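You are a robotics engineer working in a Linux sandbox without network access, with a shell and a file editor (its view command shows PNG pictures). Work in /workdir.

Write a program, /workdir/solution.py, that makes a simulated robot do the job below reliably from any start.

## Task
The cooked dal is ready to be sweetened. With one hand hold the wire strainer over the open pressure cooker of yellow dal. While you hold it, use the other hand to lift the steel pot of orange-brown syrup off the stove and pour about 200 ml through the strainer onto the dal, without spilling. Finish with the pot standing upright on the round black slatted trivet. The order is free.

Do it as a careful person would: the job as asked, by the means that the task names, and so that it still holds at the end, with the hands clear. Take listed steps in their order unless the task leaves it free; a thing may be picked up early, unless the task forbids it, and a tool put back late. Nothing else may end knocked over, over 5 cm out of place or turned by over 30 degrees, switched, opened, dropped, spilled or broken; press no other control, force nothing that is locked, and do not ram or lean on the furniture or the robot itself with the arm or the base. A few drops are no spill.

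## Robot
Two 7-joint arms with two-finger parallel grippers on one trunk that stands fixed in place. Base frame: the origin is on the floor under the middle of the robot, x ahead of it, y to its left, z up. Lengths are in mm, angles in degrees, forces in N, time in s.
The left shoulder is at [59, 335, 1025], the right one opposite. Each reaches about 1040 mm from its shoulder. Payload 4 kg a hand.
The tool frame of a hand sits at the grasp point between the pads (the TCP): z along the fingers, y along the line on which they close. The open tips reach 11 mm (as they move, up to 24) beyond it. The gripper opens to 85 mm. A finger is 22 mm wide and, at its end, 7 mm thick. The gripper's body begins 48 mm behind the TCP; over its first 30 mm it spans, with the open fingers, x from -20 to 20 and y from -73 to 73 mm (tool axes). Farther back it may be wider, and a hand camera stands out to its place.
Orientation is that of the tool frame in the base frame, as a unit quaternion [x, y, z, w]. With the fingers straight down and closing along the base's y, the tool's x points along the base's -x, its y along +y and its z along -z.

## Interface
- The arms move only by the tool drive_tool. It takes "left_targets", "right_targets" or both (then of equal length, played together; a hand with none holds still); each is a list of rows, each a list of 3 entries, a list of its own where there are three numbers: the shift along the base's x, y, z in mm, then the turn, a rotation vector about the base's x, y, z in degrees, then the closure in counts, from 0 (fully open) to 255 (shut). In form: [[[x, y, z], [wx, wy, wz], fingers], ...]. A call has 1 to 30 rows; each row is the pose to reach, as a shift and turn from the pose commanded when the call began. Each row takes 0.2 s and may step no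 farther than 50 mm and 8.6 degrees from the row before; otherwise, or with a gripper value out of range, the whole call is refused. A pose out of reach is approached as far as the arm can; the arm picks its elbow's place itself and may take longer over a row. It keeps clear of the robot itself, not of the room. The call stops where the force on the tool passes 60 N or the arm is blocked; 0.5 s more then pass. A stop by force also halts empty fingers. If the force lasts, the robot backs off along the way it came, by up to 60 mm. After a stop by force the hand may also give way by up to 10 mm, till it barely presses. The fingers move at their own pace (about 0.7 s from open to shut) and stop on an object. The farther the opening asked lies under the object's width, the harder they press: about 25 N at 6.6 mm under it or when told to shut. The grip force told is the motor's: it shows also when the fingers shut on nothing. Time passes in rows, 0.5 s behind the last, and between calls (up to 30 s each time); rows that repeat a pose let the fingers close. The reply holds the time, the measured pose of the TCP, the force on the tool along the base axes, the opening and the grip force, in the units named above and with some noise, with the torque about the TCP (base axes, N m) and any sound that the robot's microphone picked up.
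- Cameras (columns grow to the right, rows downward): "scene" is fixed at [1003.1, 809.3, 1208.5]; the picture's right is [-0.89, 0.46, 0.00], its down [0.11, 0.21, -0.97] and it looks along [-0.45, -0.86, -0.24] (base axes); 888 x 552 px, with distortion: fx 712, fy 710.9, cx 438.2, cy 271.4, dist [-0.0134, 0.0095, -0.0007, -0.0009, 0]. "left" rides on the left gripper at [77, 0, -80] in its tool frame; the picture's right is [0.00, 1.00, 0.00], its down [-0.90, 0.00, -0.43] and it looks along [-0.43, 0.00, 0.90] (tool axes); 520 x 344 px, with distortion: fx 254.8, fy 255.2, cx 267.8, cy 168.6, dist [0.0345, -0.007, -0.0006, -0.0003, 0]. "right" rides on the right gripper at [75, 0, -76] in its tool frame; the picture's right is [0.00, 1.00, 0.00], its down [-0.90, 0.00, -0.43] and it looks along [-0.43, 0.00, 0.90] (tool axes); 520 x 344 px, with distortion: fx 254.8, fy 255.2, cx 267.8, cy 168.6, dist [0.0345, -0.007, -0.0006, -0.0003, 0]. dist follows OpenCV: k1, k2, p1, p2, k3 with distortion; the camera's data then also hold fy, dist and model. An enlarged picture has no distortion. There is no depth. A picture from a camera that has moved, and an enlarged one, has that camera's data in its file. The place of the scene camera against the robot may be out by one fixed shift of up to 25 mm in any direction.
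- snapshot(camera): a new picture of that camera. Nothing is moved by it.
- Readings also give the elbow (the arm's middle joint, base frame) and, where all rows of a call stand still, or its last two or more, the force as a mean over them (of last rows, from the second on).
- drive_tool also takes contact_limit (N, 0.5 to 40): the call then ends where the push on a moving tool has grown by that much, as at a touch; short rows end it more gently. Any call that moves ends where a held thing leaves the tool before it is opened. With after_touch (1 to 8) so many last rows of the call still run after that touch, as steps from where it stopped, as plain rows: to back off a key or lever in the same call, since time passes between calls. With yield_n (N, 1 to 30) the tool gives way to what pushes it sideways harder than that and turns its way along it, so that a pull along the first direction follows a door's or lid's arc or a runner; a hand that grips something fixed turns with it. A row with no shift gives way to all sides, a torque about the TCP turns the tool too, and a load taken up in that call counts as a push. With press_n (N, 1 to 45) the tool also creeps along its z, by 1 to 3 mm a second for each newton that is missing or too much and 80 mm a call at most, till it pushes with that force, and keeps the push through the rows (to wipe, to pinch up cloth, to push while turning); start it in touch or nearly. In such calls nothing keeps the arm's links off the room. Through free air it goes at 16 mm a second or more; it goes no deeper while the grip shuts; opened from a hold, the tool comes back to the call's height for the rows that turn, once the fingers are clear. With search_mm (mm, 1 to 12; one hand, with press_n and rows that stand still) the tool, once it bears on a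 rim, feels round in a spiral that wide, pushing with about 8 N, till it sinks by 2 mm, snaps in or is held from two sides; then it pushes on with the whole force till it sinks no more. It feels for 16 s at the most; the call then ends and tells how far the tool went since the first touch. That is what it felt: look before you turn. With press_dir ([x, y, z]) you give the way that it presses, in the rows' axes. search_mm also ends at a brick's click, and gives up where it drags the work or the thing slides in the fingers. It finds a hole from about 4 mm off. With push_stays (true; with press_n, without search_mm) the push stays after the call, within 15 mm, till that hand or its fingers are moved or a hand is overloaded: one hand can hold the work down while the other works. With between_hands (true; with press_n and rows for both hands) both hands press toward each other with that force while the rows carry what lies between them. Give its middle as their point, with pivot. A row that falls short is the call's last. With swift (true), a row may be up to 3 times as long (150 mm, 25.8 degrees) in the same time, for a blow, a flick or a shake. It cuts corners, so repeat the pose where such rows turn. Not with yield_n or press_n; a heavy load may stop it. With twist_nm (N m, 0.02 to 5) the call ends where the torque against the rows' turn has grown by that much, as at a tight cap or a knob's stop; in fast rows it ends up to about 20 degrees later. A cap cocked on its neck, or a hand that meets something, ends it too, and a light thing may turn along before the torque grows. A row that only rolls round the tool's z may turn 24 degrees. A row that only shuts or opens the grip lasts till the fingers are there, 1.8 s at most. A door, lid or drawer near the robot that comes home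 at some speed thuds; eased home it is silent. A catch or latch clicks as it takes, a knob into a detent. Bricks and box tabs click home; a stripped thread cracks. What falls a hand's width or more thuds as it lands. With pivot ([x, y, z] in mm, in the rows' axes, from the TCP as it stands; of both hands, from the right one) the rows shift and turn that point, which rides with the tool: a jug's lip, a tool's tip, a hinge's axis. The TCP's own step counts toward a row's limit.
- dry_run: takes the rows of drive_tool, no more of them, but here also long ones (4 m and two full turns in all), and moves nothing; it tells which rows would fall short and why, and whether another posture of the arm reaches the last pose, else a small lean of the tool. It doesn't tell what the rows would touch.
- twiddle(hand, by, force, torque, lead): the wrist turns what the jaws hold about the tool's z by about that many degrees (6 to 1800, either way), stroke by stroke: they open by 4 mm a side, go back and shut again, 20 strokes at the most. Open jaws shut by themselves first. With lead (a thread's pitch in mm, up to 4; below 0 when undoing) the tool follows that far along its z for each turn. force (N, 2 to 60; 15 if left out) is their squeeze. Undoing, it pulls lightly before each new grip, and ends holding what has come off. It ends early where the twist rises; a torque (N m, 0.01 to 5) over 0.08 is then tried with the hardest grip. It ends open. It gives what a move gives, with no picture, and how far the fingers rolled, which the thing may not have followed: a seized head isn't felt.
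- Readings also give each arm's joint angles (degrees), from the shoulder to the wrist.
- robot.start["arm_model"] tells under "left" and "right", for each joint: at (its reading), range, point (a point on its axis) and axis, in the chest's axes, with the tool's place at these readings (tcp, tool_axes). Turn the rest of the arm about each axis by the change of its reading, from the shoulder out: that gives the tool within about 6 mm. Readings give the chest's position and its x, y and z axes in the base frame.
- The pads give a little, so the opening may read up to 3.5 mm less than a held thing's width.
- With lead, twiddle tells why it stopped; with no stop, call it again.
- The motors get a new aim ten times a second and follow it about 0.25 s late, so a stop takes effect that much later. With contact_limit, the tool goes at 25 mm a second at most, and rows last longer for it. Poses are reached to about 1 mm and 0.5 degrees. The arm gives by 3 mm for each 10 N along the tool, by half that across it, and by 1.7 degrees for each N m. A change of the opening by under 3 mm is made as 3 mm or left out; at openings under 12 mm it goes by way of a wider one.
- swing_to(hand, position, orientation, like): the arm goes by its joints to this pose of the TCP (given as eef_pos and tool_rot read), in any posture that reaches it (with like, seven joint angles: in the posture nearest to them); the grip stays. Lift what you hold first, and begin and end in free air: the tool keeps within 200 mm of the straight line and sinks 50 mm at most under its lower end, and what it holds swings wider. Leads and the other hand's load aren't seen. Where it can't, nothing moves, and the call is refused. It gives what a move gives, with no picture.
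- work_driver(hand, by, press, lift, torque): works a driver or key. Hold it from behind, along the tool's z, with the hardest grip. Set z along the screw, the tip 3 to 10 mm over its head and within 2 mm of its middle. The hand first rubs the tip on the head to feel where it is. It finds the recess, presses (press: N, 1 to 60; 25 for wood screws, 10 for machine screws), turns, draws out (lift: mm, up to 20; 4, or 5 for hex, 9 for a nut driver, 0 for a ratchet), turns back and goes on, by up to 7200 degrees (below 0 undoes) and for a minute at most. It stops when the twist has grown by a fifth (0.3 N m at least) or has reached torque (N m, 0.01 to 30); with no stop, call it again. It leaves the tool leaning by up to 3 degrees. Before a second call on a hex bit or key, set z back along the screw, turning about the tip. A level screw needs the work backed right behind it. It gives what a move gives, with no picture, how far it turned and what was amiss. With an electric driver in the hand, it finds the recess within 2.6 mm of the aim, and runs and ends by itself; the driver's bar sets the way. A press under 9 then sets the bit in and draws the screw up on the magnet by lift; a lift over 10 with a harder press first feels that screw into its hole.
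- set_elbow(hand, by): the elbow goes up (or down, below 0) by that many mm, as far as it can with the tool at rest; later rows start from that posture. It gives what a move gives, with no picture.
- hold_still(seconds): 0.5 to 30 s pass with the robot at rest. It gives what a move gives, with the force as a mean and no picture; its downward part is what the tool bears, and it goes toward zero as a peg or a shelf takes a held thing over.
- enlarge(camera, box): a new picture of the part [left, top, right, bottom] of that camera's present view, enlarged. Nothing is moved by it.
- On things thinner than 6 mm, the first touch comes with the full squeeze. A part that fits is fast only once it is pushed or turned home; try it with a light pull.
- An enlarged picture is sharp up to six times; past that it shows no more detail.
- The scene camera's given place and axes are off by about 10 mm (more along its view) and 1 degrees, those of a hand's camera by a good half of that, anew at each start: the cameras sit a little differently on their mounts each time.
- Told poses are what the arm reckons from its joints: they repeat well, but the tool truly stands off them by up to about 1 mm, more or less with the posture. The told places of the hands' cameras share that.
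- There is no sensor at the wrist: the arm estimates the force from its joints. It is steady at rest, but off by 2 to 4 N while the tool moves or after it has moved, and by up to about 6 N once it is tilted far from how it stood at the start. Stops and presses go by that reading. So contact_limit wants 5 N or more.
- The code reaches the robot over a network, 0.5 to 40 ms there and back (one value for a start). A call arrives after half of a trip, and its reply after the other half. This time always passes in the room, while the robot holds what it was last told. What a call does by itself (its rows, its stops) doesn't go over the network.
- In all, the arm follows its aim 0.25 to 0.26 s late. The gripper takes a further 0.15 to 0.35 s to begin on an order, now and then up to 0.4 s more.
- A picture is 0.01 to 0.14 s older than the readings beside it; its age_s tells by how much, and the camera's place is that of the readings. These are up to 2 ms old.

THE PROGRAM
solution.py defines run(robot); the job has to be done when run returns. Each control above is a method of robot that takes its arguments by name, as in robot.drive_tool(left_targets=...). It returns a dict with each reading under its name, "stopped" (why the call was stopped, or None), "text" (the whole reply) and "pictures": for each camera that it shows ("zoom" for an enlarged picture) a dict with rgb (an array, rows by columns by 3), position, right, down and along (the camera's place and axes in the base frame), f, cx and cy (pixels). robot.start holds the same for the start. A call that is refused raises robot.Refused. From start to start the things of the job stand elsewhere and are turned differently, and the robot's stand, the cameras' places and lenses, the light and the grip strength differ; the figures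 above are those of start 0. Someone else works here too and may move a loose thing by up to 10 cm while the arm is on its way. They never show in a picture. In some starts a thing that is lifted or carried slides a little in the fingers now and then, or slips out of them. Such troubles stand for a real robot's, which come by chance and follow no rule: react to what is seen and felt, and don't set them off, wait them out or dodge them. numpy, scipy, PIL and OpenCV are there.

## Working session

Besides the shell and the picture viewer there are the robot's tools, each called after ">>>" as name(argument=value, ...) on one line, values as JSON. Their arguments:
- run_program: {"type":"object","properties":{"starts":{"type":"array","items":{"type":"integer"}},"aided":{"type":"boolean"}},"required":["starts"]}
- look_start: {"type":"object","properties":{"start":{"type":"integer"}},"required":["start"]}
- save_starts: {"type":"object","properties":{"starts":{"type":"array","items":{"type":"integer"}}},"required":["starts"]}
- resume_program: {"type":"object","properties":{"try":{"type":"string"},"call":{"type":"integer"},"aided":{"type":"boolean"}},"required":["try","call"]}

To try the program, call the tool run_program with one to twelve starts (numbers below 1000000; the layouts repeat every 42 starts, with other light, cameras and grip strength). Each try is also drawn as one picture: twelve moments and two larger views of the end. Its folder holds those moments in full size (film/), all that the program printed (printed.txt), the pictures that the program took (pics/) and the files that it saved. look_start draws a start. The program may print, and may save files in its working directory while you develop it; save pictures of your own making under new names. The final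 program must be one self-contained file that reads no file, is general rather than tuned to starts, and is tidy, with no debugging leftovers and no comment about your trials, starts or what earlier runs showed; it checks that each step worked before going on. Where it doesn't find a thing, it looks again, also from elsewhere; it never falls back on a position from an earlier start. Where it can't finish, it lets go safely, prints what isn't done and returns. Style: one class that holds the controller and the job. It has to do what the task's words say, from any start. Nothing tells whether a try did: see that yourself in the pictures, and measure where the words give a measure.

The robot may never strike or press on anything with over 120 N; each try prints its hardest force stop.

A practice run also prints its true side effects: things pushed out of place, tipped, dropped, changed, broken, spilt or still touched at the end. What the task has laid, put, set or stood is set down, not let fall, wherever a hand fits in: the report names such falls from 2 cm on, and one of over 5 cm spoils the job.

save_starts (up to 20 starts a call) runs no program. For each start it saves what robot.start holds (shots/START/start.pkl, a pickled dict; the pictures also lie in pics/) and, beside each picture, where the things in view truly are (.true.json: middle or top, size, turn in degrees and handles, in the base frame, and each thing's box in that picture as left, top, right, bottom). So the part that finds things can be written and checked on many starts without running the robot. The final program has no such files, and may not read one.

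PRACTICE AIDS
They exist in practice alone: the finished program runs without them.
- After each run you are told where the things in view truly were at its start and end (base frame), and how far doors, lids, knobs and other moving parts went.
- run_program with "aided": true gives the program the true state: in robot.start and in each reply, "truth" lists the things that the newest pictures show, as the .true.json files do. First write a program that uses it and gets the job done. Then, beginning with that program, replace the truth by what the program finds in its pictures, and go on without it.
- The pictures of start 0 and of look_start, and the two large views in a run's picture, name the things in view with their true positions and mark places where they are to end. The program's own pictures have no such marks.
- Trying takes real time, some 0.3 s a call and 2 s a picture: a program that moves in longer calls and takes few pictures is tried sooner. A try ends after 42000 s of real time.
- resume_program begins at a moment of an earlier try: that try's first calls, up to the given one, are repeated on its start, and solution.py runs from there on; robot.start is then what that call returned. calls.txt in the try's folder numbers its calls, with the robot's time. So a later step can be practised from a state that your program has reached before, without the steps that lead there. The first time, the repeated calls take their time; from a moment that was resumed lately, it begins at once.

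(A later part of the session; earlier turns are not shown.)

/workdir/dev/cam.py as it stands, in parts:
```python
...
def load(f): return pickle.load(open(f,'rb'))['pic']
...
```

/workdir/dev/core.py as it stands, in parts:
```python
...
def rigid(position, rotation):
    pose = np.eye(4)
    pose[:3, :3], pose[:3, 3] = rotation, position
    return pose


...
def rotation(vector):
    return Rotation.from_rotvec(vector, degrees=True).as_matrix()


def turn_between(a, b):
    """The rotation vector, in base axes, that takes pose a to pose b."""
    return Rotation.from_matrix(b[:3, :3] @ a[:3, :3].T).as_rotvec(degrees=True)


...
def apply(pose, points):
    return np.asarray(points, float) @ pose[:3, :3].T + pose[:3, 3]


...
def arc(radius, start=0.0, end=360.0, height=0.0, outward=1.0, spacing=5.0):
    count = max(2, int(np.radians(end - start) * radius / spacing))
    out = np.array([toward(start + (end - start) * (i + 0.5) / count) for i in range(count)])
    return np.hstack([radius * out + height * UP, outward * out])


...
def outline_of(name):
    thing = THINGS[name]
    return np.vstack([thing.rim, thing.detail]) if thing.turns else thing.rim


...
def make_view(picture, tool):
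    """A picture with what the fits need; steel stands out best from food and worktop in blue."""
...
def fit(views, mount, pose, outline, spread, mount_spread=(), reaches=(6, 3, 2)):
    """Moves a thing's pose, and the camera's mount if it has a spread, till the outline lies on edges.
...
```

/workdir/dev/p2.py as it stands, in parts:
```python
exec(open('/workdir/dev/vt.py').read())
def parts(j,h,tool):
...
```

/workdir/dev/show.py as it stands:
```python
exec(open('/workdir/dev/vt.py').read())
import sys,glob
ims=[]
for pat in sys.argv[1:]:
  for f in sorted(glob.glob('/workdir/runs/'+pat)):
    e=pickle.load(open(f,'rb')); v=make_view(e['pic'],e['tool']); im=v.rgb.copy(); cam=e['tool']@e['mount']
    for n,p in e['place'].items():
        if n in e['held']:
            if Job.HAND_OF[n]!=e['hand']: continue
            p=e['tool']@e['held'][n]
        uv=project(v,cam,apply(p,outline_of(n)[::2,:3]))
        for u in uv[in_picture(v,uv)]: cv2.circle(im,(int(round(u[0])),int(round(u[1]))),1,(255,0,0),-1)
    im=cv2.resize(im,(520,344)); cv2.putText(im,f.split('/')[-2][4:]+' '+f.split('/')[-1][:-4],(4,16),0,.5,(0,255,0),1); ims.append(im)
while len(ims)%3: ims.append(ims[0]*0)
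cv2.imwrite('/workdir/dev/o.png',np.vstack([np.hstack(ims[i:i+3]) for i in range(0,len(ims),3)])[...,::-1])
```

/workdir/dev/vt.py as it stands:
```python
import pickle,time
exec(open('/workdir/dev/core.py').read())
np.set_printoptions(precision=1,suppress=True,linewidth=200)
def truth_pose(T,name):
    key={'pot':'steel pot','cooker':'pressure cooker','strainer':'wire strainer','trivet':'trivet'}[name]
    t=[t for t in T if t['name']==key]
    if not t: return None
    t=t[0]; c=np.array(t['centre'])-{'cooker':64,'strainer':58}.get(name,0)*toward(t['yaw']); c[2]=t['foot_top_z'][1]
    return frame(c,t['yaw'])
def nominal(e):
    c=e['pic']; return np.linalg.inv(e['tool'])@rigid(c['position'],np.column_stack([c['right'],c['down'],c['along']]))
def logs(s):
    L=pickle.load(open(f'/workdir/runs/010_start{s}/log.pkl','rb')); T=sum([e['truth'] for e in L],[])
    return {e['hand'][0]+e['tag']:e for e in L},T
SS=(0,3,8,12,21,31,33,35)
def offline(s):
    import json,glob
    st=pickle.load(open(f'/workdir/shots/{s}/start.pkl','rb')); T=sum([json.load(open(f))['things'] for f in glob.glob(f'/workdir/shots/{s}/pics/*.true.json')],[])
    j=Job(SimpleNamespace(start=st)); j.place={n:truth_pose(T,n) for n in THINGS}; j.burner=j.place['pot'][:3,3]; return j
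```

```bash
cd /workdir; cat > dev/tr.sh <<'E'
#!/bin/bash
# tr.sh run from to : compact trace
awk -v a=$2 -v b=$3 '$1>=a && $1<=b && $2=="drive"' runs/$1/trace.txt | sed -E 's/ drive / /; s/[a-z_<>]*>([a-z_]+>[a-z_]+>[a-z_]+)>drive/\1/; s/stopped in row/ST/; s/; the commanded.*//; s/ +/ /g' | cut -c1-190
E
chmod +x dev/tr.sh; for s in 2 3 6; do echo == $s; grep -v MARK runs/014_start$s/log.txt | grep -E 'pot|TROUBLE' | cut -c1-150 | head -14; done; dev/tr.sh 014_start2 72 81; echo; dev/tr.sh 014_start3 84 93; echo; dev/tr.sh 014_start6 72 84
```

```text
== 2
[13 t23 r57] cal | pot err [-0.1 -0.   0.6] yaw 0 tilt 0.1/0
[43 t79 r218] still True 0.83 | pot err [-0.1  0.1  0.4] yaw 0 tilt 0.0/0
[46 t83 r234] still True 0.90 | pot err [ 0.1  0.5 -0.1] yaw 0 tilt 0.0/0
[49 t88 r255] seat 1.8mm [0.  0.3] w16.4 g33 | pot err [-0.2  0.7 -0.2] yaw 0 tilt 0.3/0
[57 t117 r1087] seat 1.1mm [ 6.4 -0.2] w16.4 g33 | pot err [ 0.5  2.3 -2.5] yaw 0 tilt 6.2/8
[60 t120 r1330] seat 13.1mm [-1.  7.] w16.4 g33 | pot err [-2.7  3.1 -8.4] yaw 0 tilt 6.5/6
[80 t152 r1765] seat 3.0mm [-0.7 -0.4] w16.4 g33 | pot err [-0.9  0.1 -1.1] yaw 0 tilt 0.8/1
[81 t158 r2526] TROUBLE put_away>f>set_pot_down>carry_over>pass_by>move>drive>check_loads the pot slipped out of the fingers
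== 3
[13 t23 r58] cal | pot err [-0.4  0.4  1.5] yaw 0 tilt 0.1/0
[43 t76 r207] still True 0.83 | pot err [-0.1 -0.1  1.9] yaw 0 tilt 0.0/0
[46 t80 r222] still True 0.92 | pot err [-0.4 -0.3  2.1] yaw 0 tilt 0.0/0
[49 t85 r244] seat 0.9mm [-0.2 -0.2] w16.0 g39 | pot err [0.  0.2 1. ] yaw 0 tilt 0.3/0
[55 t98 r827] seat 3.8mm [-0.3  0.9] w15.6 g39 | pot err [ 0.3  0.9 -1.5] yaw 0 tilt 0.9/1
[58 t101 r840] seat 0.2mm [ 0. -0.] w15.6 g38 | pot err [ 1.   1.2 -0.6] yaw 0 tilt 0.1/1
[75 t128 r1040] TROUBLE put_away>f>return_strainer>rise>lift_to>pass_by>move the left arm cannot get to [ 530.  286. 1089.]
[79 t131 r1050] TROUBLE put_away>f>set_pot_down>watch_trivet>rise>lift_to>pass_by>move the left arm cannot get to [ 529.  286. 1089.]
[83 t135 r1062] TROUBLE put_away>f>set_pot_down>watch_trivet>rise>lift_to>pass_by>move the left arm cannot get to [ 530.  287. 1089.]
[89 t142 r1087] seat 7.5mm [0.1 2.8] w15.2 g39 | pot err [ 1.2  2.4 -5.7] yaw 0 tilt 2.9/3
[90 t149 r1476] TROUBLE put_away>f>set_pot_down>carry_over>pass_by>move>drive>check_loads the pot slipped out of the fingers
== 6
[13 t24 r61] cal | pot err [-0.1 -0.8  2.1] yaw 0 tilt 0.1/0
[43 t77 r206] still True 0.84 | pot err [ 0.7 -0.7  2.6] yaw 0 tilt 0.0/0
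[46 t81 r218] still True 0.86 | pot err [ 0.1 -0.8  2.7] yaw 0 tilt 0.0/0
[49 t86 r241] seat 4.7mm [-1.1  2. ] w16.7 g28 | pot err [ 0.5  1.2 -2.3] yaw 0 tilt 2.4/3
[58 t101 r304] seat 0.3mm [-0.1 -0.1] w16.7 g28 | pot err [ 0.  -0.7  0.5] yaw 0 tilt 0.6/1
[61 t103 r314] seat 0.4mm [-0.  -0.1] w16.7 g28 | pot err [0.5 0.7 0.9] yaw 0 tilt 0.3/0
[80 t132 r433] seat 0.1mm [-0.   0.1] w16.7 g28 | pot err [ 0.1 -0.1  1.1] yaw 0 tilt 0.2/1
[81 t139 r577] TROUBLE put_away>f>set_pot_down>carry_over>pass_by>move>drive>check_loads the pot slipped out of the fingers
[87 t148 r1119] find | pot err [ -0.   -2.6 -14.4] yaw 0 tilt 0.0/7
[90 t153 r1192] still False 0.32 | pot err [ -0.   -2.6 -14.4] yaw 0 tilt 0.0/7
[90 t153 r1192] TROUBLE put_away>f>take_pot>take the pot is no longer where it was
[95 t160 r1259] find | pot err [-0.2 -1.6 -7.5] yaw 0 tilt 0.0/7
[98 t165 r1289] still False 0.37 | pot err [-0.2 -1.6 -7.5] yaw 0 tilt 0.0/7
[98 t165 r1289] TROUBLE put_away>f>take_pot>take the pot is no longer where it was
72 l return_strainer>lower_onto>feel_toward n6 t141.5 real6.6 p[459.8 64.6 856. ] q[ 1 53 -63 93 52 70 14] w13.6 g33.1 F[ 1.1 -0.9 -0.2] ST 6 (left hand): the force on the tool changed by as
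73 l put_away>f>return_strainer>let_go>set_fingers n4 t143.2 real5.8 p[460.4 65.9 855.9] q[ 0 53 -63 93 51 69 14] w55.2 g0.2 F[ 1. -0.6 0.6] 
74 l let_go>pass_by>move n8 t145.3 real6.6 p[460.1 63.4 921.5] q[ 0 48 -66 88 46 76 18] w55.2 g0.1 F[ 0.3 -0.7 -0.7] 
75 l lift_to>pass_by>move n5 t146.8 real4.8 p[ 459.7 62.4 1090.4] q[ 2 39 -72 66 39 100 27] w55.2 g0.0 F[ 1.3 -0.1 0.5] 
76 l put_away>f>return_strainer>rise>set_fingers n1 t148.0 real5.0 p[ 460. 62.4 1090. ] q[ 2 39 -72 66 39 100 27] w85.2 g0.1 F[ 1. -0.1 0.5] 
77 r stand_back>pass_by>move n4 t149.3 real3.9 p[ 554.2 -448.3 1039.2] q[-60 23 -26 105 -53 52 63] w16.4 g32.5 F[ 1.1 2. -9.4] 
78 l watch_trivet>pass_by>move n11 t152.1 real8.9 p[498.5 488.2 984.3] q[-89 67 -76 92 0 60 91] w85.2 g0.0 F[ 0.3 -4. 1.1] 
81 r carry_over>pass_by>move n28 t157.5 real761.1 p[ 589.4 -68.5 1042.3] q[ 39 14 15 114 -66 3 18] w0.0 g24.4 F[2.1 0.8 0.9] ST 17 (right hand): the held thing left the tool

84 r stand_back>pass_by>move n4 t136.2 real4.0 p[ 466.3 -684.9 1039.2] q[-98 64 -93 76 32 73 13] w15.2 g39.0 F[-0.6 2.6 -8. ] 
85 l lift_to>pass_by>move n2 t136.9 real2.6 p[ 528.3 287.1 1059.6] q[ -3 45 -14 44 3 118 -14] w55.5 g0.1 F[ 1.3 1.9 -0.5] 
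86 l f>set_pot_down>watch_trivet>rise>set_fingers n1 t138.1 real3.3 p[ 528.4 286.9 1059.5] q[ -3 45 -14 44 3 118 -14] w85.1 g0.1 F[ 1.1 1.9 -0.7] 
87 l watch_trivet>pass_by>move n15 t142.1 real12.6 p[458.7 309.2 973.8] q[-84 51 -67 124 -36 33 120] w85.1 g0.1 F[ 0.4 2.1 -0.2] 
90 r carry_over>pass_by>move n30 t149.2 real388.7 p[ 534.8 25.7 1047. ] q[ 32 22 -27 98 64 47 -132] w3.0 g34.9 F[-4.6 1.4 -2.4] 
91 l lift_to>pass_by>move n4 t150.5 real95.7 p[ 459.1 309.8 1089.6] q[-92 35 -76 115 -38 51 106] w85.1 g0.1 F[ 0.4 1.8 -0.6] 
92 l stand_back>pass_by>move n10 t153.0 real90.0 p[ 446.6 439. 1128.8] q[-54 19 -56 76 16 92 75] w85.1 g0.1 F[0.1 0.9 0. ] 
93 r lift_to>pass_by>move n2 t154.0 real31.2 p[ 535.3 21.2 1087.1] q[ 30 20 -29 94 57 50 -124] w2.7 g33.9 F[-1.1 2.1 -3. ] 

72 l return_strainer>lower_onto>feel_toward n6 t119.2 real6.1 p[588.3 187.3 845.6] q[ -6 60 -34 59 13 82 -33] w14.1 g28.0 F[ 2.4 -0.8 2.3] 
73 l put_away>f>return_strainer>let_go>set_fingers n4 t121.7 real9.1 p[587.9 187.3 845.8] q[ -6 60 -34 59 13 82 -33] w54.8 g0.0 F[ 0.6 -0.8 -0.8] 
74 l let_go>pass_by>move n8 t123.8 real14.5 p[607.7 199.4 903.8] q[ -5 58 -33 49 12 92 -32] w54.8 g0.1 F[-0.5 -0.7 -0.8] 
75 l lift_to>pass_by>move n6 t125.7 real5.6 p[ 580.6 202.7 1085.7] q[ 1 49 -24 29 2 118 -31] w54.8 g0.0 F[-0.5 -1.1 -3. ] 
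76 l put_away>f>return_strainer>rise>set_fingers n1 t127.0 real3.8 p[ 580.8 202.6 1085.2] q[ 1 49 -24 29 2 118 -31] w85.1 g0.0 F[-0.9 -0.8 -3. ] 
77 r stand_back>pass_by>move n4 t128.3 real4.0 p[ 604.7 -392.2 1039.2] q[-48 27 -29 92 -34 53 45] w16.7 g27.7 F[ 0.1 -0.4 -6.9] 
78 l watch_trivet>pass_by>move n15 t132.2 real14.5 p[375.7 583.4 976.2] q[-104 68 -71 87 -1 78 102] w85.1 g0.1 F[-1. 1.2 -1.6] 
81 r carry_over>pass_by>move n30 t138.8 real144.1 p[ 490.8 289.7 1040.3] q[ 78 42 28 65 8 40 -85] w2.9 g23.6 F[-1.6 0.2 -5.1] 
82 l lift_to>pass_by>move n4 t140.1 real129.7 p[ 376.5 584.1 1089.2] q[-104 58 -76 80 -8 88 95] w85.1 g0.1 F[-0.7 1.2 -1.6] 
83 l stand_back>pass_by>move n10 t142.6 real132.3 p[ 447.2 437.8 1127.7] q[-58 23 -67 76 21 94 70] w85.1 g0.0 F[ 0.2 -0.3 -2.2] 
84 r lift_to>pass_by>move n3 t143.8 real59.4 p[ 491.4 288.4 1087. ] q[ 77 40 27 59 7 48 -82] w2.9 g24.0 F[ 0.7 -0.7 -3.6] 
```

```bash
cd /workdir; dev/tr.sh 014_start2 47 60; echo; dev/tr.sh 014_start3 47 56; echo; dev/tr.sh 014_start20 76 90; echo; dev/tr.sh 014_start0 58 72;  echo; dev/tr.sh 014_start39 56 68;  echo; dev/tr.sh 014_start34 36 52; grep -E 'seat' runs/014_start{0,39,27,34,20}/log.txt | grep pot | cut -c6-140
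```

```text
47 r work>f>take_pot>take>set_fingers n4 t85.0 real6.8 p[ 840.6 -70.6 1008. ] q[ 31 48 22 56 -11 36 -48] w16.4 g32.9 F[3.1 0.8 1.2] 
48 r f>take_pot>lift_off n9 t88.1 real12.8 p[ 827.3 -76.1 1037.7] q[ 31 45 22 57 -11 38 -48] w16.4 g32.8 F[ 2.2 -0.7 -9.2] 
50 l make_way>pass_by>move n30 t94.8 real23.9 p[ 533. 76.6 1000.2] q[ -3 53 -78 68 51 94 74] w13.6 g32.3 F[-0.2 -1.1 -0.4] 
51 l make_way>pass_by>move n30 t101.3 real24.6 p[ 542. 71.6 1000. ] q[ 4 43 -52 66 33 84 -35] w13.6 g33.0 F[ 0.3 -0.9 -0.9] 
52 l make_way>pass_by>move n28 t107.4 real22.5 p[ 550.1 66. 1000.8] q[ 15 39 -28 62 18 83 -130] w13.6 g33.1 F[ 0.5 0.2 -0.9] 
53 r stand_back>pass_by>move n21 t112.2 real407.0 p[ 554.2 -446.5 1038.2] q[-53 18 -22 104 -44 48 52] w16.4 g32.9 F[ 1.7 0.9 -10.1] 
54 l line_up>pass_by>move n9 t114.7 real210.5 p[ 549.7 -72.6 1000. ] q[ 32 52 -26 37 21 94 -138] w13.6 g33.5 F[-0.4 -0.3 0. ] 
56 l f>line_up>move n7 t116.7 real135.7 p[550.8 -73.2 948.9] q[ 30 52 -26 46 20 84 -139] w13.6 g32.9 F[ 0.3 -0.8 0.1] 
58 r f>line_up>move n8 t119.7 real235.4 p[ 551. -328.9 1020.5] q[-50 13 -34 122 -68 28 67] w16.4 g32.8 F[ 2.1 0.6 -8.9] 

47 r work>f>take_pot>take>set_fingers n4 t81.7 real6.6 p[ 787.1 -119.1 1009.1] q[ 4 42 -30 72 53 37 -89] w16.0 g39.2 F[-1.7 2.6 0.6] 
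48 r f>take_pot>lift_off n9 t84.8 real12.9 p[ 774.5 -123.6 1039.4] q[ 3 39 -31 73 51 39 -87] w16.0 g39.0 F[-1.4 2.5 -7.9] 
50 l make_way>pass_by>move n6 t86.7 real5.5 p[ 465.8 -107.8 1000.8] q[ 23 32 -24 79 -8 54 -128] w13.7 g38.5 F[0.5 1.4 0.1] 
51 r stand_back>pass_by>move n28 t93.6 real511.2 p[ 468. -684.2 1037.5] q[-98 64 -93 77 32 71 12] w15.6 g38.7 F[-1.9 2.9 -8.2] 
52 l line_up>pass_by>move n11 t96.5 real54.0 p[ 465.6 -308.3 1001.5] q[ 46 53 -16 37 -1 70 -144] w13.7 g39.1 F[-0.5 2.9 1. ] 
54 l f>line_up>move n7 t98.5 real6.1 p[ 465.6 -307.9 950.8] q[ 46 54 -16 45 -2 61 -143] w13.7 g39.2 F[-0.1 3. 1.1] 
56 r f>line_up>move n8 t100.7 real7.3 p[ 466.2 -566.7 1026.5] q[-102 59 -96 99 31 56 1] w15.6 g38.2 F[-2. 2.2 -7.4] 

78 r carry_over>pass_by>move n24 t142.9 real21.1 p[ 511.9 -135.8 1041.6] q[ -5 5 -36 122 52 16 -103] w15.2 g37.0 F[ 0.6 -0.6 -9.9] 
79 r f>set_pot_down>move n8 t145.5 real8.8 p[ 511.3 -136.2 927.9] q[ 0 22 -37 132 123 28 -173] w15.2 g36.8 F[ 0.1 -0.3 -9. ] 
82 r set_pot_down>lower_onto>move n5 t147.3 real6.1 p[ 512.5 -136.1 892.3] q[ -8 35 -50 135 128 44 -175] w15.2 g36.8 F[ 0.7 -0.2 -10.3] 
83 r set_pot_down>lower_onto>feel_toward n9 t149.2 real6.5 p[ 511.5 -135.2 881.4] q[ -10 41 -57 136 127 51 -172] w15.2 g37.0 F[ 0.8 0.3 -6.6] ST 7 (right hand): the force on the tool changed
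85 r put_away>f>set_pot_down>let_go>set_fingers n4 t151.6 real5.3 p[ 511.5 -135.8 881.5] q[ -11 41 -57 136 127 52 -171] w54.8 g0.0 F[ 0. -0.2 -1.4] 
86 r let_go>pass_by>move n8 t153.7 real4.8 p[ 467.4 -147.5 927.1] q[ -18 31 -68 140 116 48 -168] w54.8 g0.2 F[ 0.1 0.5 -2.5] 
87 r lift_to>pass_by>move n5 t156.4 real7.5 p[ 467.6 -147.5 1089.3] q[ -62 20 -113 121 66 43 -114] w54.8 g0.0 F[-0.2 0.6 -2.6] 
88 r put_away>f>set_pot_down>rise>set_fingers n1 t157.8 real2.5 p[ 467.6 -147.5 1089.3] q[ -62 20 -113 121 66 43 -114] w85.2 g0.1 F[ 0. 0.7 -2.6] 

58 r take>pass_by>move n26 t108.6 real15.5 p[ 845.4 -27.7 1055.7] q[ 32 50 21 44 -9 45 -53] w55.1 g0.0 F[-0.3 -3.4 3.2] 
60 r take_pot>take>move n4 t110.8 real6.3 p[ 858. -26.5 1041.2] q[ 31 52 21 43 -9 43 -53] w55.1 g0.1 F[ 0.9 -3.9 3. ] 
61 r take_pot>take>feel_toward n6 t113.2 real6.5 p[ 890.3 -21.3 1008.6] q[ 29 60 20 32 -10 47 -54] w55.1 g0.1 F[-2. -1.9 2.1] 
63 r work>f>take_pot>take>set_fingers n4 t115.4 real80.9 p[ 890.1 -21.2 1008.8] q[ 29 60 21 30 -10 48 -54] w16.4 g25.0 F[-1.1 -3.2 3.1] 
64 r f>take_pot>lift_off n9 t118.2 real189.4 p[ 878.1 -25.8 1012.1] q[ 29 59 21 32 -9 50 -54] w16.4 g24.7 F[-2.1 -5. -3.4] ST 9 (right hand): the arm was blocked
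65 l make_way>pass_by>move n7 t120.3 real214.2 p[578. -15.2 987.8] q[ 26 34 7 77 -33 58 -106] w13.5 g24.5 F[-1.7 -0.7 -1.3] 
66 r lift_to>pass_by>move n4 t121.7 real117.7 p[ 874.6 -27.6 1015.6] q[ 29 60 21 29 -9 54 -53] w16.4 g24.6 F[-0.5 -4. -5.6] 
67 r lift_to>pass_by>move n4 t123.5 real137.0 p[ 876.2 -26.1 1015.1] q[ 29 60 21 29 -8 54 -54] w16.4 g24.6 F[-0.7 -5.7 -2.5] ST 4 (right hand): the arm was blocked
68 l make_way>pass_by>move n4 t125.0 real100.4 p[577.9 -15.2 988.4] q[ 26 34 7 76 -33 58 -106] w13.5 g24.9 F[-0.5 -0.9 -1. ] 
69 r lift_to>pass_by>move n4 t126.3 real93.2 p[ 866.8 -29.2 1017.5] q[ 29 59 21 28 -8 57 -54] w16.4 g24.8 F[ 1.9 -2.9 -4.1] 
70 r lift_to>pass_by>move n4 t128.1 real116.5 p[ 869.8 -29.7 1016.3] q[ 29 59 21 28 -8 56 -54] w16.4 g24.3 F[-1.8 -3.2 -2.5] ST 4 (right hand): the arm was blocked
71 l make_way>pass_by>move n4 t129.6 real86.3 p[578.1 -15.2 988. ] q[ 26 34 7 76 -33 58 -106] w13.5 g25.0 F[-0.4 -0.3 -0.2] 
72 r lift_to>pass_by>move n4 t130.9 real26.6 p[ 861.7 -33.3 1018.9] q[ 29 59 21 28 -8 58 -53] w16.4 g25.0 F[-0.6 -1.9 -4.8] 

56 r work>f>take_pot>take>set_fingers n4 t103.5 real71.4 p[ 888.5 -20.6 1010. ] q[ 30 60 25 32 -14 48 -52] w16.5 g23.9 F[ 1.3 -0.2 -1.1] 
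57 r f>take_pot>lift_off n9 t106.3 real178.0 p[ 876. -26.1 1013.7] q[ 30 58 25 34 -13 50 -52] w16.5 g23.4 F[-0.9 0. -6.6] ST 9 (right hand): the arm was blocked
58 l make_way>pass_by>move n7 t108.4 real191.4 p[ 588.2 -3.6 1000.9] q[ 25 35 6 72 -29 63 -109] w14.0 g23.6 F[-0.2 0.2 1.3] 
59 r lift_to>pass_by>move n4 t109.8 real120.5 p[ 875.1 -26.7 1017. ] q[ 30 60 25 29 -13 54 -52] w16.0 g23.8 F[-0.4 -1.1 -7.9] 
60 r lift_to>pass_by>move n4 t111.6 real143.7 p[ 875.5 -25.8 1017.1] q[ 29 60 24 28 -13 54 -52] w16.0 g23.9 F[-1.3 -1.5 -5.3] ST 4 (right hand): the arm was blocked
61 l make_way>pass_by>move n4 t113.1 real54.4 p[ 588.2 -3.2 1001.1] q[ 25 35 6 72 -29 63 -109] w14.0 g23.9 F[-0.2 0.4 1.2] 
62 r lift_to>pass_by>move n4 t114.4 real74.9 p[ 868.3 -29.1 1018.7] q[ 29 59 24 28 -13 57 -52] w16.0 g23.8 F[ 1.9 1. -6.8] 
63 r lift_to>pass_by>move n4 t116.2 real126.2 p[ 869.8 -29.1 1017.8] q[ 29 60 24 27 -13 57 -52] w16.0 g23.5 F[ 0.5 0. -4.6] ST 4 (right hand): the arm was blocked
64 l make_way>pass_by>move n4 t117.7 real35.5 p[ 588.2 -3.2 1001.1] q[ 25 35 6 72 -29 63 -109] w14.0 g24.1 F[-0.3 -0.3 1.2] 
65 r lift_to>pass_by>move n4 t119.0 real14.1 p[ 859.4 -33.7 1021.4] q[ 30 58 24 29 -12 58 -52] w16.0 g24.1 F[ 1.4 1.1 -9.1] 
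66 r lift_to>pass_by>move n4 t120.9 real11.2 p[ 861.5 -34.1 1019.6] q[ 29 59 23 28 -13 58 -51] w16.0 g23.8 F[-1.2 -0.8 -4.3] ST 4 (right hand): the arm was blocked
67 l make_way>pass_by>move n4 t122.3 real6.7 p[ 588.3 -23.1 1000.7] q[ 27 36 6 70 -29 63 -111] w14.0 g23.9 F[ 0. -0.1 1. ] 
68 r lift_to>pass_by>move n4 t123.7 real7.2 p[ 853.4 -37. 1024.1] q[ 29 58 24 28 -12 60 -51] w16.0 g23.9 F[ 1.2 1.3 -8.2] 

37 l take2>f>take_strainer>take>set_fingers n4 t66.6 real4.7 p[469.3 34.8 852.4] q[-13 77 -97 116 96 77 120] w13.7 g20.0 F[0.9 1. 1.7] 
38 l take2f>take_strainer>lift_off n5 t68.1 real4.7 p[469.9 34.5 872.8] q[-13 75 -99 114 94 78 121] w13.7 g19.7 F[ 0.1 -0.2 -0.5] 
40 l lift_to>pass_by>move n8 t70.4 real6.6 p[469.2 34.6 999.3] q[ -14 64 -110 103 79 86 129] w13.7 g19.8 F[-1.2 0.5 -1.2] 
41 l make_way>pass_by>move n12 t73.4 real10.0 p[533.4 42.6 997.6] q[ -1 91 -143 87 98 117 175] w13.7 g20.1 F[-0.5 0.6 1.1] 
42 r take>pass_by>move n23 t78.6 real14.8 p[ 796.6 -76.7 1055. ] q[ 32 40 18 63 -3 37 -53] w55.1 g0.0 F[1.1 2.2 0.5] 
44 r take_pot>take>move n3 t79.8 real3.2 p[ 809.1 -74.3 1040. ] q[ 31 42 18 62 -4 36 -53] w55.1 g0.1 F[ 0.2 0.7 -0.2] 
45 r take_pot>take>feel_toward n6 t82.2 real6.4 p[ 840.1 -70. 1007.1] q[ 29 48 17 56 -4 35 -52] w55.1 g0.0 F[ 0. 2.2 -1. ] 
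47 r work>f>take_pot>take>set_fingers n4 t84.3 real6.6 p[ 839.8 -70.8 1006.6] q[ 29 48 17 56 -4 36 -52] w16.0 g20.1 F[ 1.2 1.8 -1.1] 
48 r f>take_pot>lift_off n9 t87.4 real13.2 p[ 826.9 -75.5 1037.2] q[ 29 45 17 57 -4 38 -52] w16.0 g19.9 F[-0.4 0.8 -9.8] 
50 l make_way>pass_by>move n7 t89.0 real6.0 p[533.6 5.7 997.5] q[ -1 87 -135 84 95 109 175] w13.7 g20.3 F[-0.2 0.7 0.2] 
51 l make_way>pass_by>move n6 t90.1 real3.6 p[533.7 -8.7 996.3] q[ -3 83 -127 83 90 102 175] w13.7 g19.7 F[-0.7 1.6 0.8] 
52 l make_way>pass_by>move n5 t91.0 real4.6 p[534.9 -13. 995.1] q[ -2 83 -127 82 90 102 176] w13.7 g19.7 F[-0.5 1.6 1.1] 
014_start27/log.txt:[85 t151 r722] seat 1.9mm [-0.1 -0.9] w16.8 g35 | pot err [ 1.7 -0.  -2.8] yaw 0 tilt 1.5/2
014_start34/log.txt:[49 t87 r246] seat 2.0mm [ 0.1 -0.8] w16.0 g20 | pot err [-0.4 -0.7 -1.6] yaw 0 tilt 0.6/1
014_start20/log.txt:[49 t89 r364] seat 1.0mm [-0.  -0.5] w15.2 g37 | pot err [ 1.1 -0.8 -0.8] yaw 0 tilt 0.4/0
014_start20/log.txt:[55 t103 r894] seat 8.0mm [1.  2.8] w15.2 g36 | pot err [-0.   1.6 -6.2] yaw 0 tilt 2.6/3
014_start20/log.txt:[58 t106 r910] seat 0.5mm [-0.  -0.1] w15.2 g36 | pot err [ 0.3  0.2 -1.7] yaw 0 tilt 0.4/0
014_start20/log.txt:[77 t137 r1041] seat 0.6mm [-0.  -0.1] w15.2 g37 | pot err [ 0.3  0.4 -1.2] yaw 0 tilt 0.0/0
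014_start20/log.txt:[81 t146 r1078] seat 0.4mm [-0.1  0.2] w15.2 g37 | pot err [ 1.2  0.1 -2.2] yaw 0 tilt 0.7/1
```

```bash
cd /workdir; python3 - <<'E'
import pickle,numpy as np
st=pickle.load(open('shots/0/start.pkl','rb')); np.set_printoptions(precision=2,suppress=True,linewidth=200)
for h in ('left','right'):
    m=st['arm_model'][h]; print(h,m.keys())
    for k in m: print(k,np.array(m[k]).tolist())
E
```

```text
left dict_keys(['at', 'range', 'point', 'axis', 'slides', 'tcp', 'tool_axes'])
at [-7.73, 9.8, -32.47, 82.82, 5.21, 88.92, 155.49]
range [[-175.0, 175.0], [-126.0, 126.0], [-175.0, 175.0], [2.0, 145.0], [-175.0, 175.0], [-117.0, 117.0], [-175.0, 175.0]]
point [[60.0, 330.0, -128.4], [59.3, 335.3, 0.0], [93.9, 346.5, 207.3], [126.8, 345.5, 415.2], [313.8, 253.4, 411.7], [410.2, 209.4, 409.7], [410.0, 209.2, 242.2]]
axis [[0.0, 0.0, -1.0], [-0.1344, 0.9909, 0.0], [0.1687, 0.0229, 0.9854], [0.4108, 0.9071, -0.0914], [0.91, -0.4141, -0.0194], [0.4141, 0.9102, -0.0006], [-0.0008, -0.0003, -1.0]]
slides [False, False, False, False, False, False, False]
tcp [409.8, 209.1, 100.2]
tool_axes [[-1.0, -0.0008, 0.0008], [-0.0008, 1.0, -0.0003], [-0.0008, -0.0003, -1.0]]
right dict_keys(['at', 'range', 'point', 'axis', 'slides', 'tcp', 'tool_axes'])
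at [30.7, 6.73, -3.92, 69.07, 0.49, 104.25, 145.52]
range [[-175.0, 175.0], [-126.0, 126.0], [-175.0, 175.0], [2.0, 145.0], [-175.0, 175.0], [-117.0, 117.0], [-175.0, 175.0]]
point [[60.0, -330.0, -128.4], [62.7, -334.6, 0.0], [87.2, -327.5, 208.9], [104.8, -309.7, 417.9], [267.8, -190.1, 469.1], [352.3, -131.8, 495.1], [352.2, -131.8, 327.7]]
axis [[0.0, 0.0, 1.0], [-0.5105, 0.8599, 0.0], [-0.1008, -0.0599, -0.9931], [-0.5677, 0.8232, 0.008], [-0.7992, -0.5487, -0.2455], [-0.5659, 0.8245, -0.0004], [0.0004, 0.0007, 1.0]]
slides [False, False, False, False, False, False, False]
tcp [352.1, -131.9, 185.6]
tool_axes [[-1.0, 0.0003, 0.0004], [0.0003, 1.0, -0.0007], [-0.0004, -0.0007, -1.0]]
```

```bash
cd /workdir; cat > dev/g1.py <<'E'
exec(open('/workdir/dev/vt.py').read())
import glob,sys
for run in sys.argv[1:]:
    print(run); first=None
    for f in sorted(glob.glob(f'/workdir/runs/{run}/v*_r_check_seat.pkl')):
        e=pickle.load(open(f,'rb')); v=make_view(e['pic'],e['tool']); best=None
        for a in ((0,0,0),(4,0,0),(-4,0,0),(0,4,0),(0,-4,0),(8,0,0),(-8,0,0),(0,8,0),(0,-8,0)):
            p,_,sh=fit([v],e['mount'],e['tool']@rigid((0,0,0),rotation(a))@e['held']['pot'],outline_of('pot'),(8,8,8,4,4,0),reaches=(7,3,2))
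            if best is None or sh>best[1]+.02: best=p,sh
        H=inv(e['tool'])@best[0]
        if first is None: first=e['held']['pot']
        def edge(H):
            P=apply(H,arc(90,spacing=.2,height=-1)[:,:3]); P=P[norm(P,axis=1)<60]; return P[np.argmin(np.abs(P[:,0]))]
        print('  ',f.split('/')[-1][:4],'turn(tool axes)',turn_between(first,H),'centre',(H-first)[:3,3],'edge@x0',edge(H),'nominal',edge(first),'w',e['width'],round(best[1],2))
E
python3 dev/g1.py 014_start2 014_start3 014_start6 014_start20 014_start34; ls runs/014_start6/film runs/014_start3/film; sed -n 1,60p dev/geo.py
```

```text
014_start2
   v049 turn(tool axes) [-0.3 -0.  -0.2] centre [-1.5 -0.2  0.9] edge@x0 [  0.1   7.5 -18.6] nominal [  0.    7.8 -19.9] w 16.4 0.89
   v057 turn(tool axes) [-1.1 -6.9  1. ] centre [-0.7 -0.5  0.8] edge@x0 [  0.1   6.5 -20.6] nominal [  0.    7.8 -19.9] w 16.4 0.57
   v060 turn(tool axes) [-8.2 -2.9 -0.4] centre [-7.7  3.9 14.6] edge@x0 [  0.1   6.4 -12.1] nominal [  0.    7.8 -19.9] w 16.4 0.96
   v080 turn(tool axes) [-6.9 -4.3 -2.4] centre [-7.7  3.9 14.5] edge@x0 [  0.    6.2 -12.5] nominal [  0.    7.8 -19.9] w 16.4 0.91
014_start3
   v049 turn(tool axes) [0.2 0.2 0.1] centre [-0.1  0.1  0.9] edge@x0 [  0.    8.  -18.6] nominal [  0.    7.8 -19.9] w 16.0 0.84
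   v055 turn(tool axes) [-0.4  0.4 -0.6] centre [-0.7  0.4  4.6] edge@x0 [ -0.1   7.8 -15.9] nominal [  0.    7.8 -19.9] w 15.6 0.96
   v058 turn(tool axes) [-0.4  0.4 -0.5] centre [-0.8  0.3  4.8] edge@x0 [  0.1   7.7 -15.6] nominal [  0.    7.8 -19.9] w 15.6 0.95
   v089 turn(tool axes) [-3.8  1.3 -0.7] centre [-2.2  2.  11.9] edge@x0 [  0.1   7.3 -12.2] nominal [  0.    7.8 -19.9] w 15.2 0.97
014_start6
   v049 turn(tool axes) [-2.4  1.9 -0. ] centre [-0.7  0.6  4.6] edge@x0 [ -0.   7. -18.] nominal [  0.    7.8 -19.9] w 16.7 0.92
   v058 turn(tool axes) [-2.6  3.3  1.1] centre [-1.4  0.4  7.2] edge@x0 [  0.1   7.3 -13.9] nominal [  0.    7.8 -19.9] w 16.7 0.98
   v061 turn(tool axes) [-2.6  3.1  1.2] centre [-1.3  0.3  6.9] edge@x0 [  0.1   7.2 -14.4] nominal [  0.    7.8 -19.9] w 16.7 0.98
   v080 turn(tool axes) [-2.6  3.4  1.1] centre [-1.6  0.5  7.2] edge@x0 [  0.    7.4 -14. ] nominal [  0.    7.8 -19.9] w 16.7 0.98
014_start20
   v049 turn(tool axes) [0.4 0.  0.3] centre [-0.6 -0.8 -0.3] edge@x0 [  0.    7.4 -19. ] nominal [  0.    7.8 -19.9] w 15.2 0.85
   v055 turn(tool axes) [-3.2  0.   0.6] centre [-3.2  0.8  7.2] edge@x0 [  0.1   7.1 -14.6] nominal [  0.    7.8 -19.9] w 15.2 0.93
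   v058 turn(tool axes) [-3.  -0.   0.4] centre [-3.3  0.7  7.6] edge@x0 [  0.1   6.9 -14.1] nominal [  0.    7.8 -19.9] w 15.2 0.96
   v077 turn(tool axes) [-3.  -0.   0.4] centre [-3.2  0.7  8.1] edge@x0 [  0.1   7.  -13.4] nominal [  0.    7.8 -19.9] w 15.2 0.97
   v081 turn(tool axes) [-3.1  0.   0.3] centre [-3.1  0.9  7.8] edge@x0 [  0.    7.1 -14.2] nominal [  0.    7.8 -19.9] w 15.2 0.98
014_start34
   v049 turn(tool axes) [ 0.6 -0.1  0.5] centre [-0.8 -0.9 -1.6] edge@x0 [ -0.1   7.5 -19.8] nominal [  0.    7.8 -19.9] w 16.0 0.79
runs/014_start3/film:
00_0s.png
01_15s.png
02_27s.png
03_43s.png
04_56s.png
05_71s.png
06_94s.png
07_106s.png
08_119s.png
09_133s.png
10_151s.png
11_158s.png

runs/014_start6/film:
00_0s.png
01_21s.png
02_35s.png
03_56s.png
04_72s.png
05_92s.png
06_104s.png
07_128s.png
08_148s.png
09_175s.png
10_197s.png
11_222s.png
def Rz(a): return Rot.from_euler('z',a,degrees=True).as_matrix()
def Ry(a): return Rot.from_euler('y',a,degrees=True).as_matrix()
def dirv(a): return np.array([np.cos(np.radians(a)),np.sin(np.radians(a)),0])
def pot_grip(phi,gam,dep,s0=7):
    f,g=np.radians([phi,gam]); u=np.array([np.cos(f),0,-np.sin(f)]); n=np.array([np.sin(f),0,np.cos(f)]); t=np.array([0,1.,0])
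    z=np.cos(g)*u+np.sin(g)*t; x=-np.sin(g)*u+np.cos(g)*t
    T=np.array([-90,0,-1.])+dep*u+s0*t
    w=18.5*np.sin(f)-4*np.cos(f)+1.5
    return T-24*z+11*x+n*w/2, np.column_stack([x,np.cross(z,x),z]), u
```

```bash
cd /workdir; for s in 0 2 3 6 20 27 34 39; do echo == $s; grep -E 'stra|TROUBLE.*strainer' runs/014_start$s/log.txt | grep -v -E 'MARK|cal ' | sed 's/ r[0-9]*\]/]/; s/work>take2>f>take_strainer>//' | cut -c1-110; done
```

```text
== 0
[33 t58] still True 0.93 | stra err [-2.4  2.8 -1.3] yaw 1 tilt 0.0/0
[36 t62] still True 0.81 | stra err [-2.4  4.7 -1. ] yaw 1 tilt 0.0/0
[39 t66] seat 0.3mm [-0.1  0.1] w13.5 g25 | stra err [-0.2  1.2 -1.3] yaw -1 tilt 0.1/0
[40 t68] TROUBLE f>take_pot>make_way>lift_to>pass_by>move>drive>check_loads the strainer slipped out of the fi
[45 t75] find | stra err [  0.   -8.1 -21.5] yaw 0 tilt 14.2/14
[48 t81] still True 0.89 | stra err [ -1.9  -4.9 -20.4] yaw 0 tilt 14.2/14
[51 t85] still True 0.70 | stra err [ -2.3  -4.1 -19.9] yaw 1 tilt 14.2/14
[54 t89] seat 1.2mm [-0.  -7.9] w13.5 g25 | stra err [ 0.6 -6.5 13.9] yaw -1 tilt 6.3/1
== 2
[32 t55] still True 0.91 | stra err [0.  2.  0.4] yaw -0 tilt 0.1/0
[35 t58] still True 0.93 | stra err [-0.1  2.   0.4] yaw -0 tilt 0.1/0
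[38 t62] seat 0.4mm [-0.   0.5] w13.6 g33 | stra err [0.1 1.2 0.3] yaw -0 tilt 0.5/0
[55 t115] seat 0.6mm [-0. -1.] w13.6 g34 | stra err [ 0.9  0.4 -5. ] yaw 0 tilt 1.0/3
[59 t120] seat 0.6mm [-0.  -0.2] w13.6 g33 | stra err [ 0.9  1.1 -2.6] yaw 0 tilt 0.4/2
[65 t123] seat 0.3mm [-0.  -0.1] w13.6 g33 | stra err [ 1.   1.3 -1.3] yaw 0 tilt 0.2/1
[70 t138] seat 0.2mm [-0.  -1.4] w13.6 g33 | stra err [ 0.2  1.4 -9.1] yaw -0 tilt 1.5/5
== 3
[33 t56] still True 0.96 | stra err [-2.1 -0.7 -1.2] yaw 0 tilt 0.0/0
[36 t60] still True 0.72 | stra err [-3.8 -1.2 -0.8] yaw 0 tilt 0.0/0
[39 t64] seat 0.8mm [-0.1 -0.3] w13.7 g39 | stra err [-1.6 -0.3 -1.6] yaw -0 tilt 0.4/0
[53 t96] seat 0.3mm [0.1 0.1] w13.7 g39 | stra err [ 0.3 -1.6 -2.2] yaw -1 tilt 0.2/0
[57 t101] seat 0.1mm [ 0.  -0.4] w13.7 g39 | stra err [-0.7 -1.  -2.3] yaw -1 tilt 0.3/1
[63 t104] seat 0.2mm [ 0.  -0.2] w13.7 g38 | stra err [-0.6 -1.2 -2.4] yaw -1 tilt 0.5/1
[67 t114] seat 2.4mm [-0.1 -3.8] w14.1 g38 | stra err [ -1.4   0.4 -16.2] yaw -1 tilt 3.8/7
[75 t128] TROUBLE put_away>f>return_strainer>rise>lift_to>pass_by>move the left arm cannot get to [ 530.  286.
== 6
[33 t56] still True 0.87 | stra err [-0.1  0.2 -1.6] yaw -1 tilt 0.2/0
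[36 t60] still True 0.92 | stra err [-0.8 -0.5 -1.4] yaw -1 tilt 0.2/0
[39 t64] seat 0.4mm [-0.1  0.5] w13.6 g28 | stra err [-0.7  0.1 -0.9] yaw -0 tilt 0.7/0
[53 t94] seat 1.9mm [ 3.4 -0.4] w13.6 g28 | stra err [-1.5 -2.5 -4.1] yaw -2 tilt 3.4/1
[60 t103] seat 0.2mm [ 0.  -2.2] w13.6 g28 | stra err [ -1.9  -4.2 -14.3] yaw -1 tilt 2.2/6
[66 t106] seat 1.7mm [3.3 0.1] w13.6 g28 | stra err [ -3.6  -4.6 -14.3] yaw -2 tilt 3.9/6
[70 t116] seat 2.2mm [-0.1 -3.4] w14.1 g28 | stra err [ -5.4   6.5 -26. ] yaw -3 tilt 3.2/13
== 20
[33 t61] still True 0.93 | stra err [ 0.1 -0.7 -0.6] yaw 1 tilt 0.0/0
[36 t65] still True 0.77 | stra err [ 0.3 -2.4 -0.3] yaw 1 tilt 0.0/0
[39 t69] seat 0.2mm [ 0.  -0.4] w13.6 g36 | stra err [ 0.1 -0.8 -0.8] yaw -0 tilt 0.2/0
[53 t101] seat 17.0mm [  0.  -12.3] w14.0 g37 | stra err [  0.8  -3.3 -50.7] yaw 1 tilt 12.3/16
[57 t106] seat 6.6mm [ 5.6 -1. ] w14.0 g37 | stra err [-6.5 -0.8 -9.2] yaw -4 tilt 5.9/4
[63 t110] seat 3.2mm [-2.7 -1.3] w14.0 g38 | stra err [-3.3 -0.6 -9.7] yaw -1 tilt 3.9/4
[67 t119] seat 0.7mm [-0.1 -0.6] w14.0 g36 | stra err [ -5.7   0.3 -10.6] yaw -2 tilt 0.8/5
== 27
[32 t58] still True 0.89 | stra err [-0.2 -1.  -0.3] yaw 0 tilt 0.1/0
[35 t61] still False 0.11 | stra err [-62.3 -62.  -22.3] yaw 11 tilt 0.1/14
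[36 t64] TROUBLE take2>f>take_strainer>take the strainer was not between the fingers
[41 t70] find | stra err [ -3.4  -7.  -12. ] yaw -1 tilt 0.0/14
[44 t76] still False 0.47 | stra err [ -3.4  -7.  -12. ] yaw -1 tilt 0.0/14
[44 t76] TROUBLE take2>f>take_strainer>take the strainer is no longer where it was
[49 t83] find | stra err [ -1.6  -5.1 -17.6] yaw -0 tilt 0.0/14
[52 t89] still False 0.35 | stra err [ -1.6  -5.1 -17.6] yaw -0 tilt 0.0/14
[52 t89] TROUBLE take2>f>take_strainer>take the strainer is no longer where it was
[57 t96] find | stra err [ -1.8  -5.4 -17.9] yaw -0 tilt 0.0/14
[60 t102] still False 0.36 | stra err [ -1.8  -5.4 -17.9] yaw -0 tilt 0.0/14
[60 t102] TROUBLE take2>f>take_strainer>take the strainer is no longer where it was
[65 t109] find | stra err [ -2.2  -7.6 -18.9] yaw 0 tilt 14.7/14
[68 t115] still True 0.87 | stra err [ -2.6  -8.8 -19.6] yaw 0 tilt 14.7/14
[71 t119] still True 0.93 | stra err [ -2.8  -8.7 -19.7] yaw 0 tilt 14.7/14
[74 t123] seat 0.2mm [0.  0.8] w13.7 g36 | stra err [ -2.8  -9.  -19.8] yaw 0 tilt 15.4/14
== 34
[33 t61] still True 0.93 | stra err [ 0.8 -1.9 -1.4] yaw -1 tilt 0.0/0
[36 t64] still True 0.88 | stra err [ 1.7 -2.4 -1.4] yaw -1 tilt 0.0/0
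[39 t68] seat 0.5mm [-0.1 -0.3] w13.7 g20 | stra err [ 0.1 -1.9 -2.5] yaw -1 tilt 0.7/0
== 39
[33 t58] still False 0.36 | stra err [  6.9  61.8 -19.1] yaw -0 tilt 0.0/12
[33 t58] TROUBLE take2>f>take_strainer>take the strainer is no longer where it was
[38 t65] find | stra err [-2.  -0.2  0.5] yaw 0 tilt 0.8/0
[41 t70] still True 0.96 | stra err [-1.6  1.8  0.7] yaw 0 tilt 0.8/0
[44 t74] still True 0.77 | stra err [-1.5  3.6  1.2] yaw 0 tilt 0.8/0
[47 t78] seat 1.1mm [-0.  -0.8] w14.0 g23 | stra err [-0.4  0.7 -0.7] yaw -0 tilt 0.5/0
```

```bash
cd /workdir; python3 dev/show.py '014_start2/v049*' '014_start2/v057*' '014_start2/v060*' '014_start3/v049*' '014_start3/v089*' '014_start6/v080*'; python3 - <<'E'
import cv2,numpy as np
a=cv2.imread('/workdir/dev/o.png'); f=[cv2.resize(cv2.imread('/workdir/runs/'+p),(520,325)) for p in ('014_start3/film/10_151s.png','014_start6/film/07_128s.png','014_start2/film/11_158s.png')]
cv2.imwrite('/workdir/dev/o.png',np.vstack([a,np.hstack(f)]))
E
```

```text
(no output)
```

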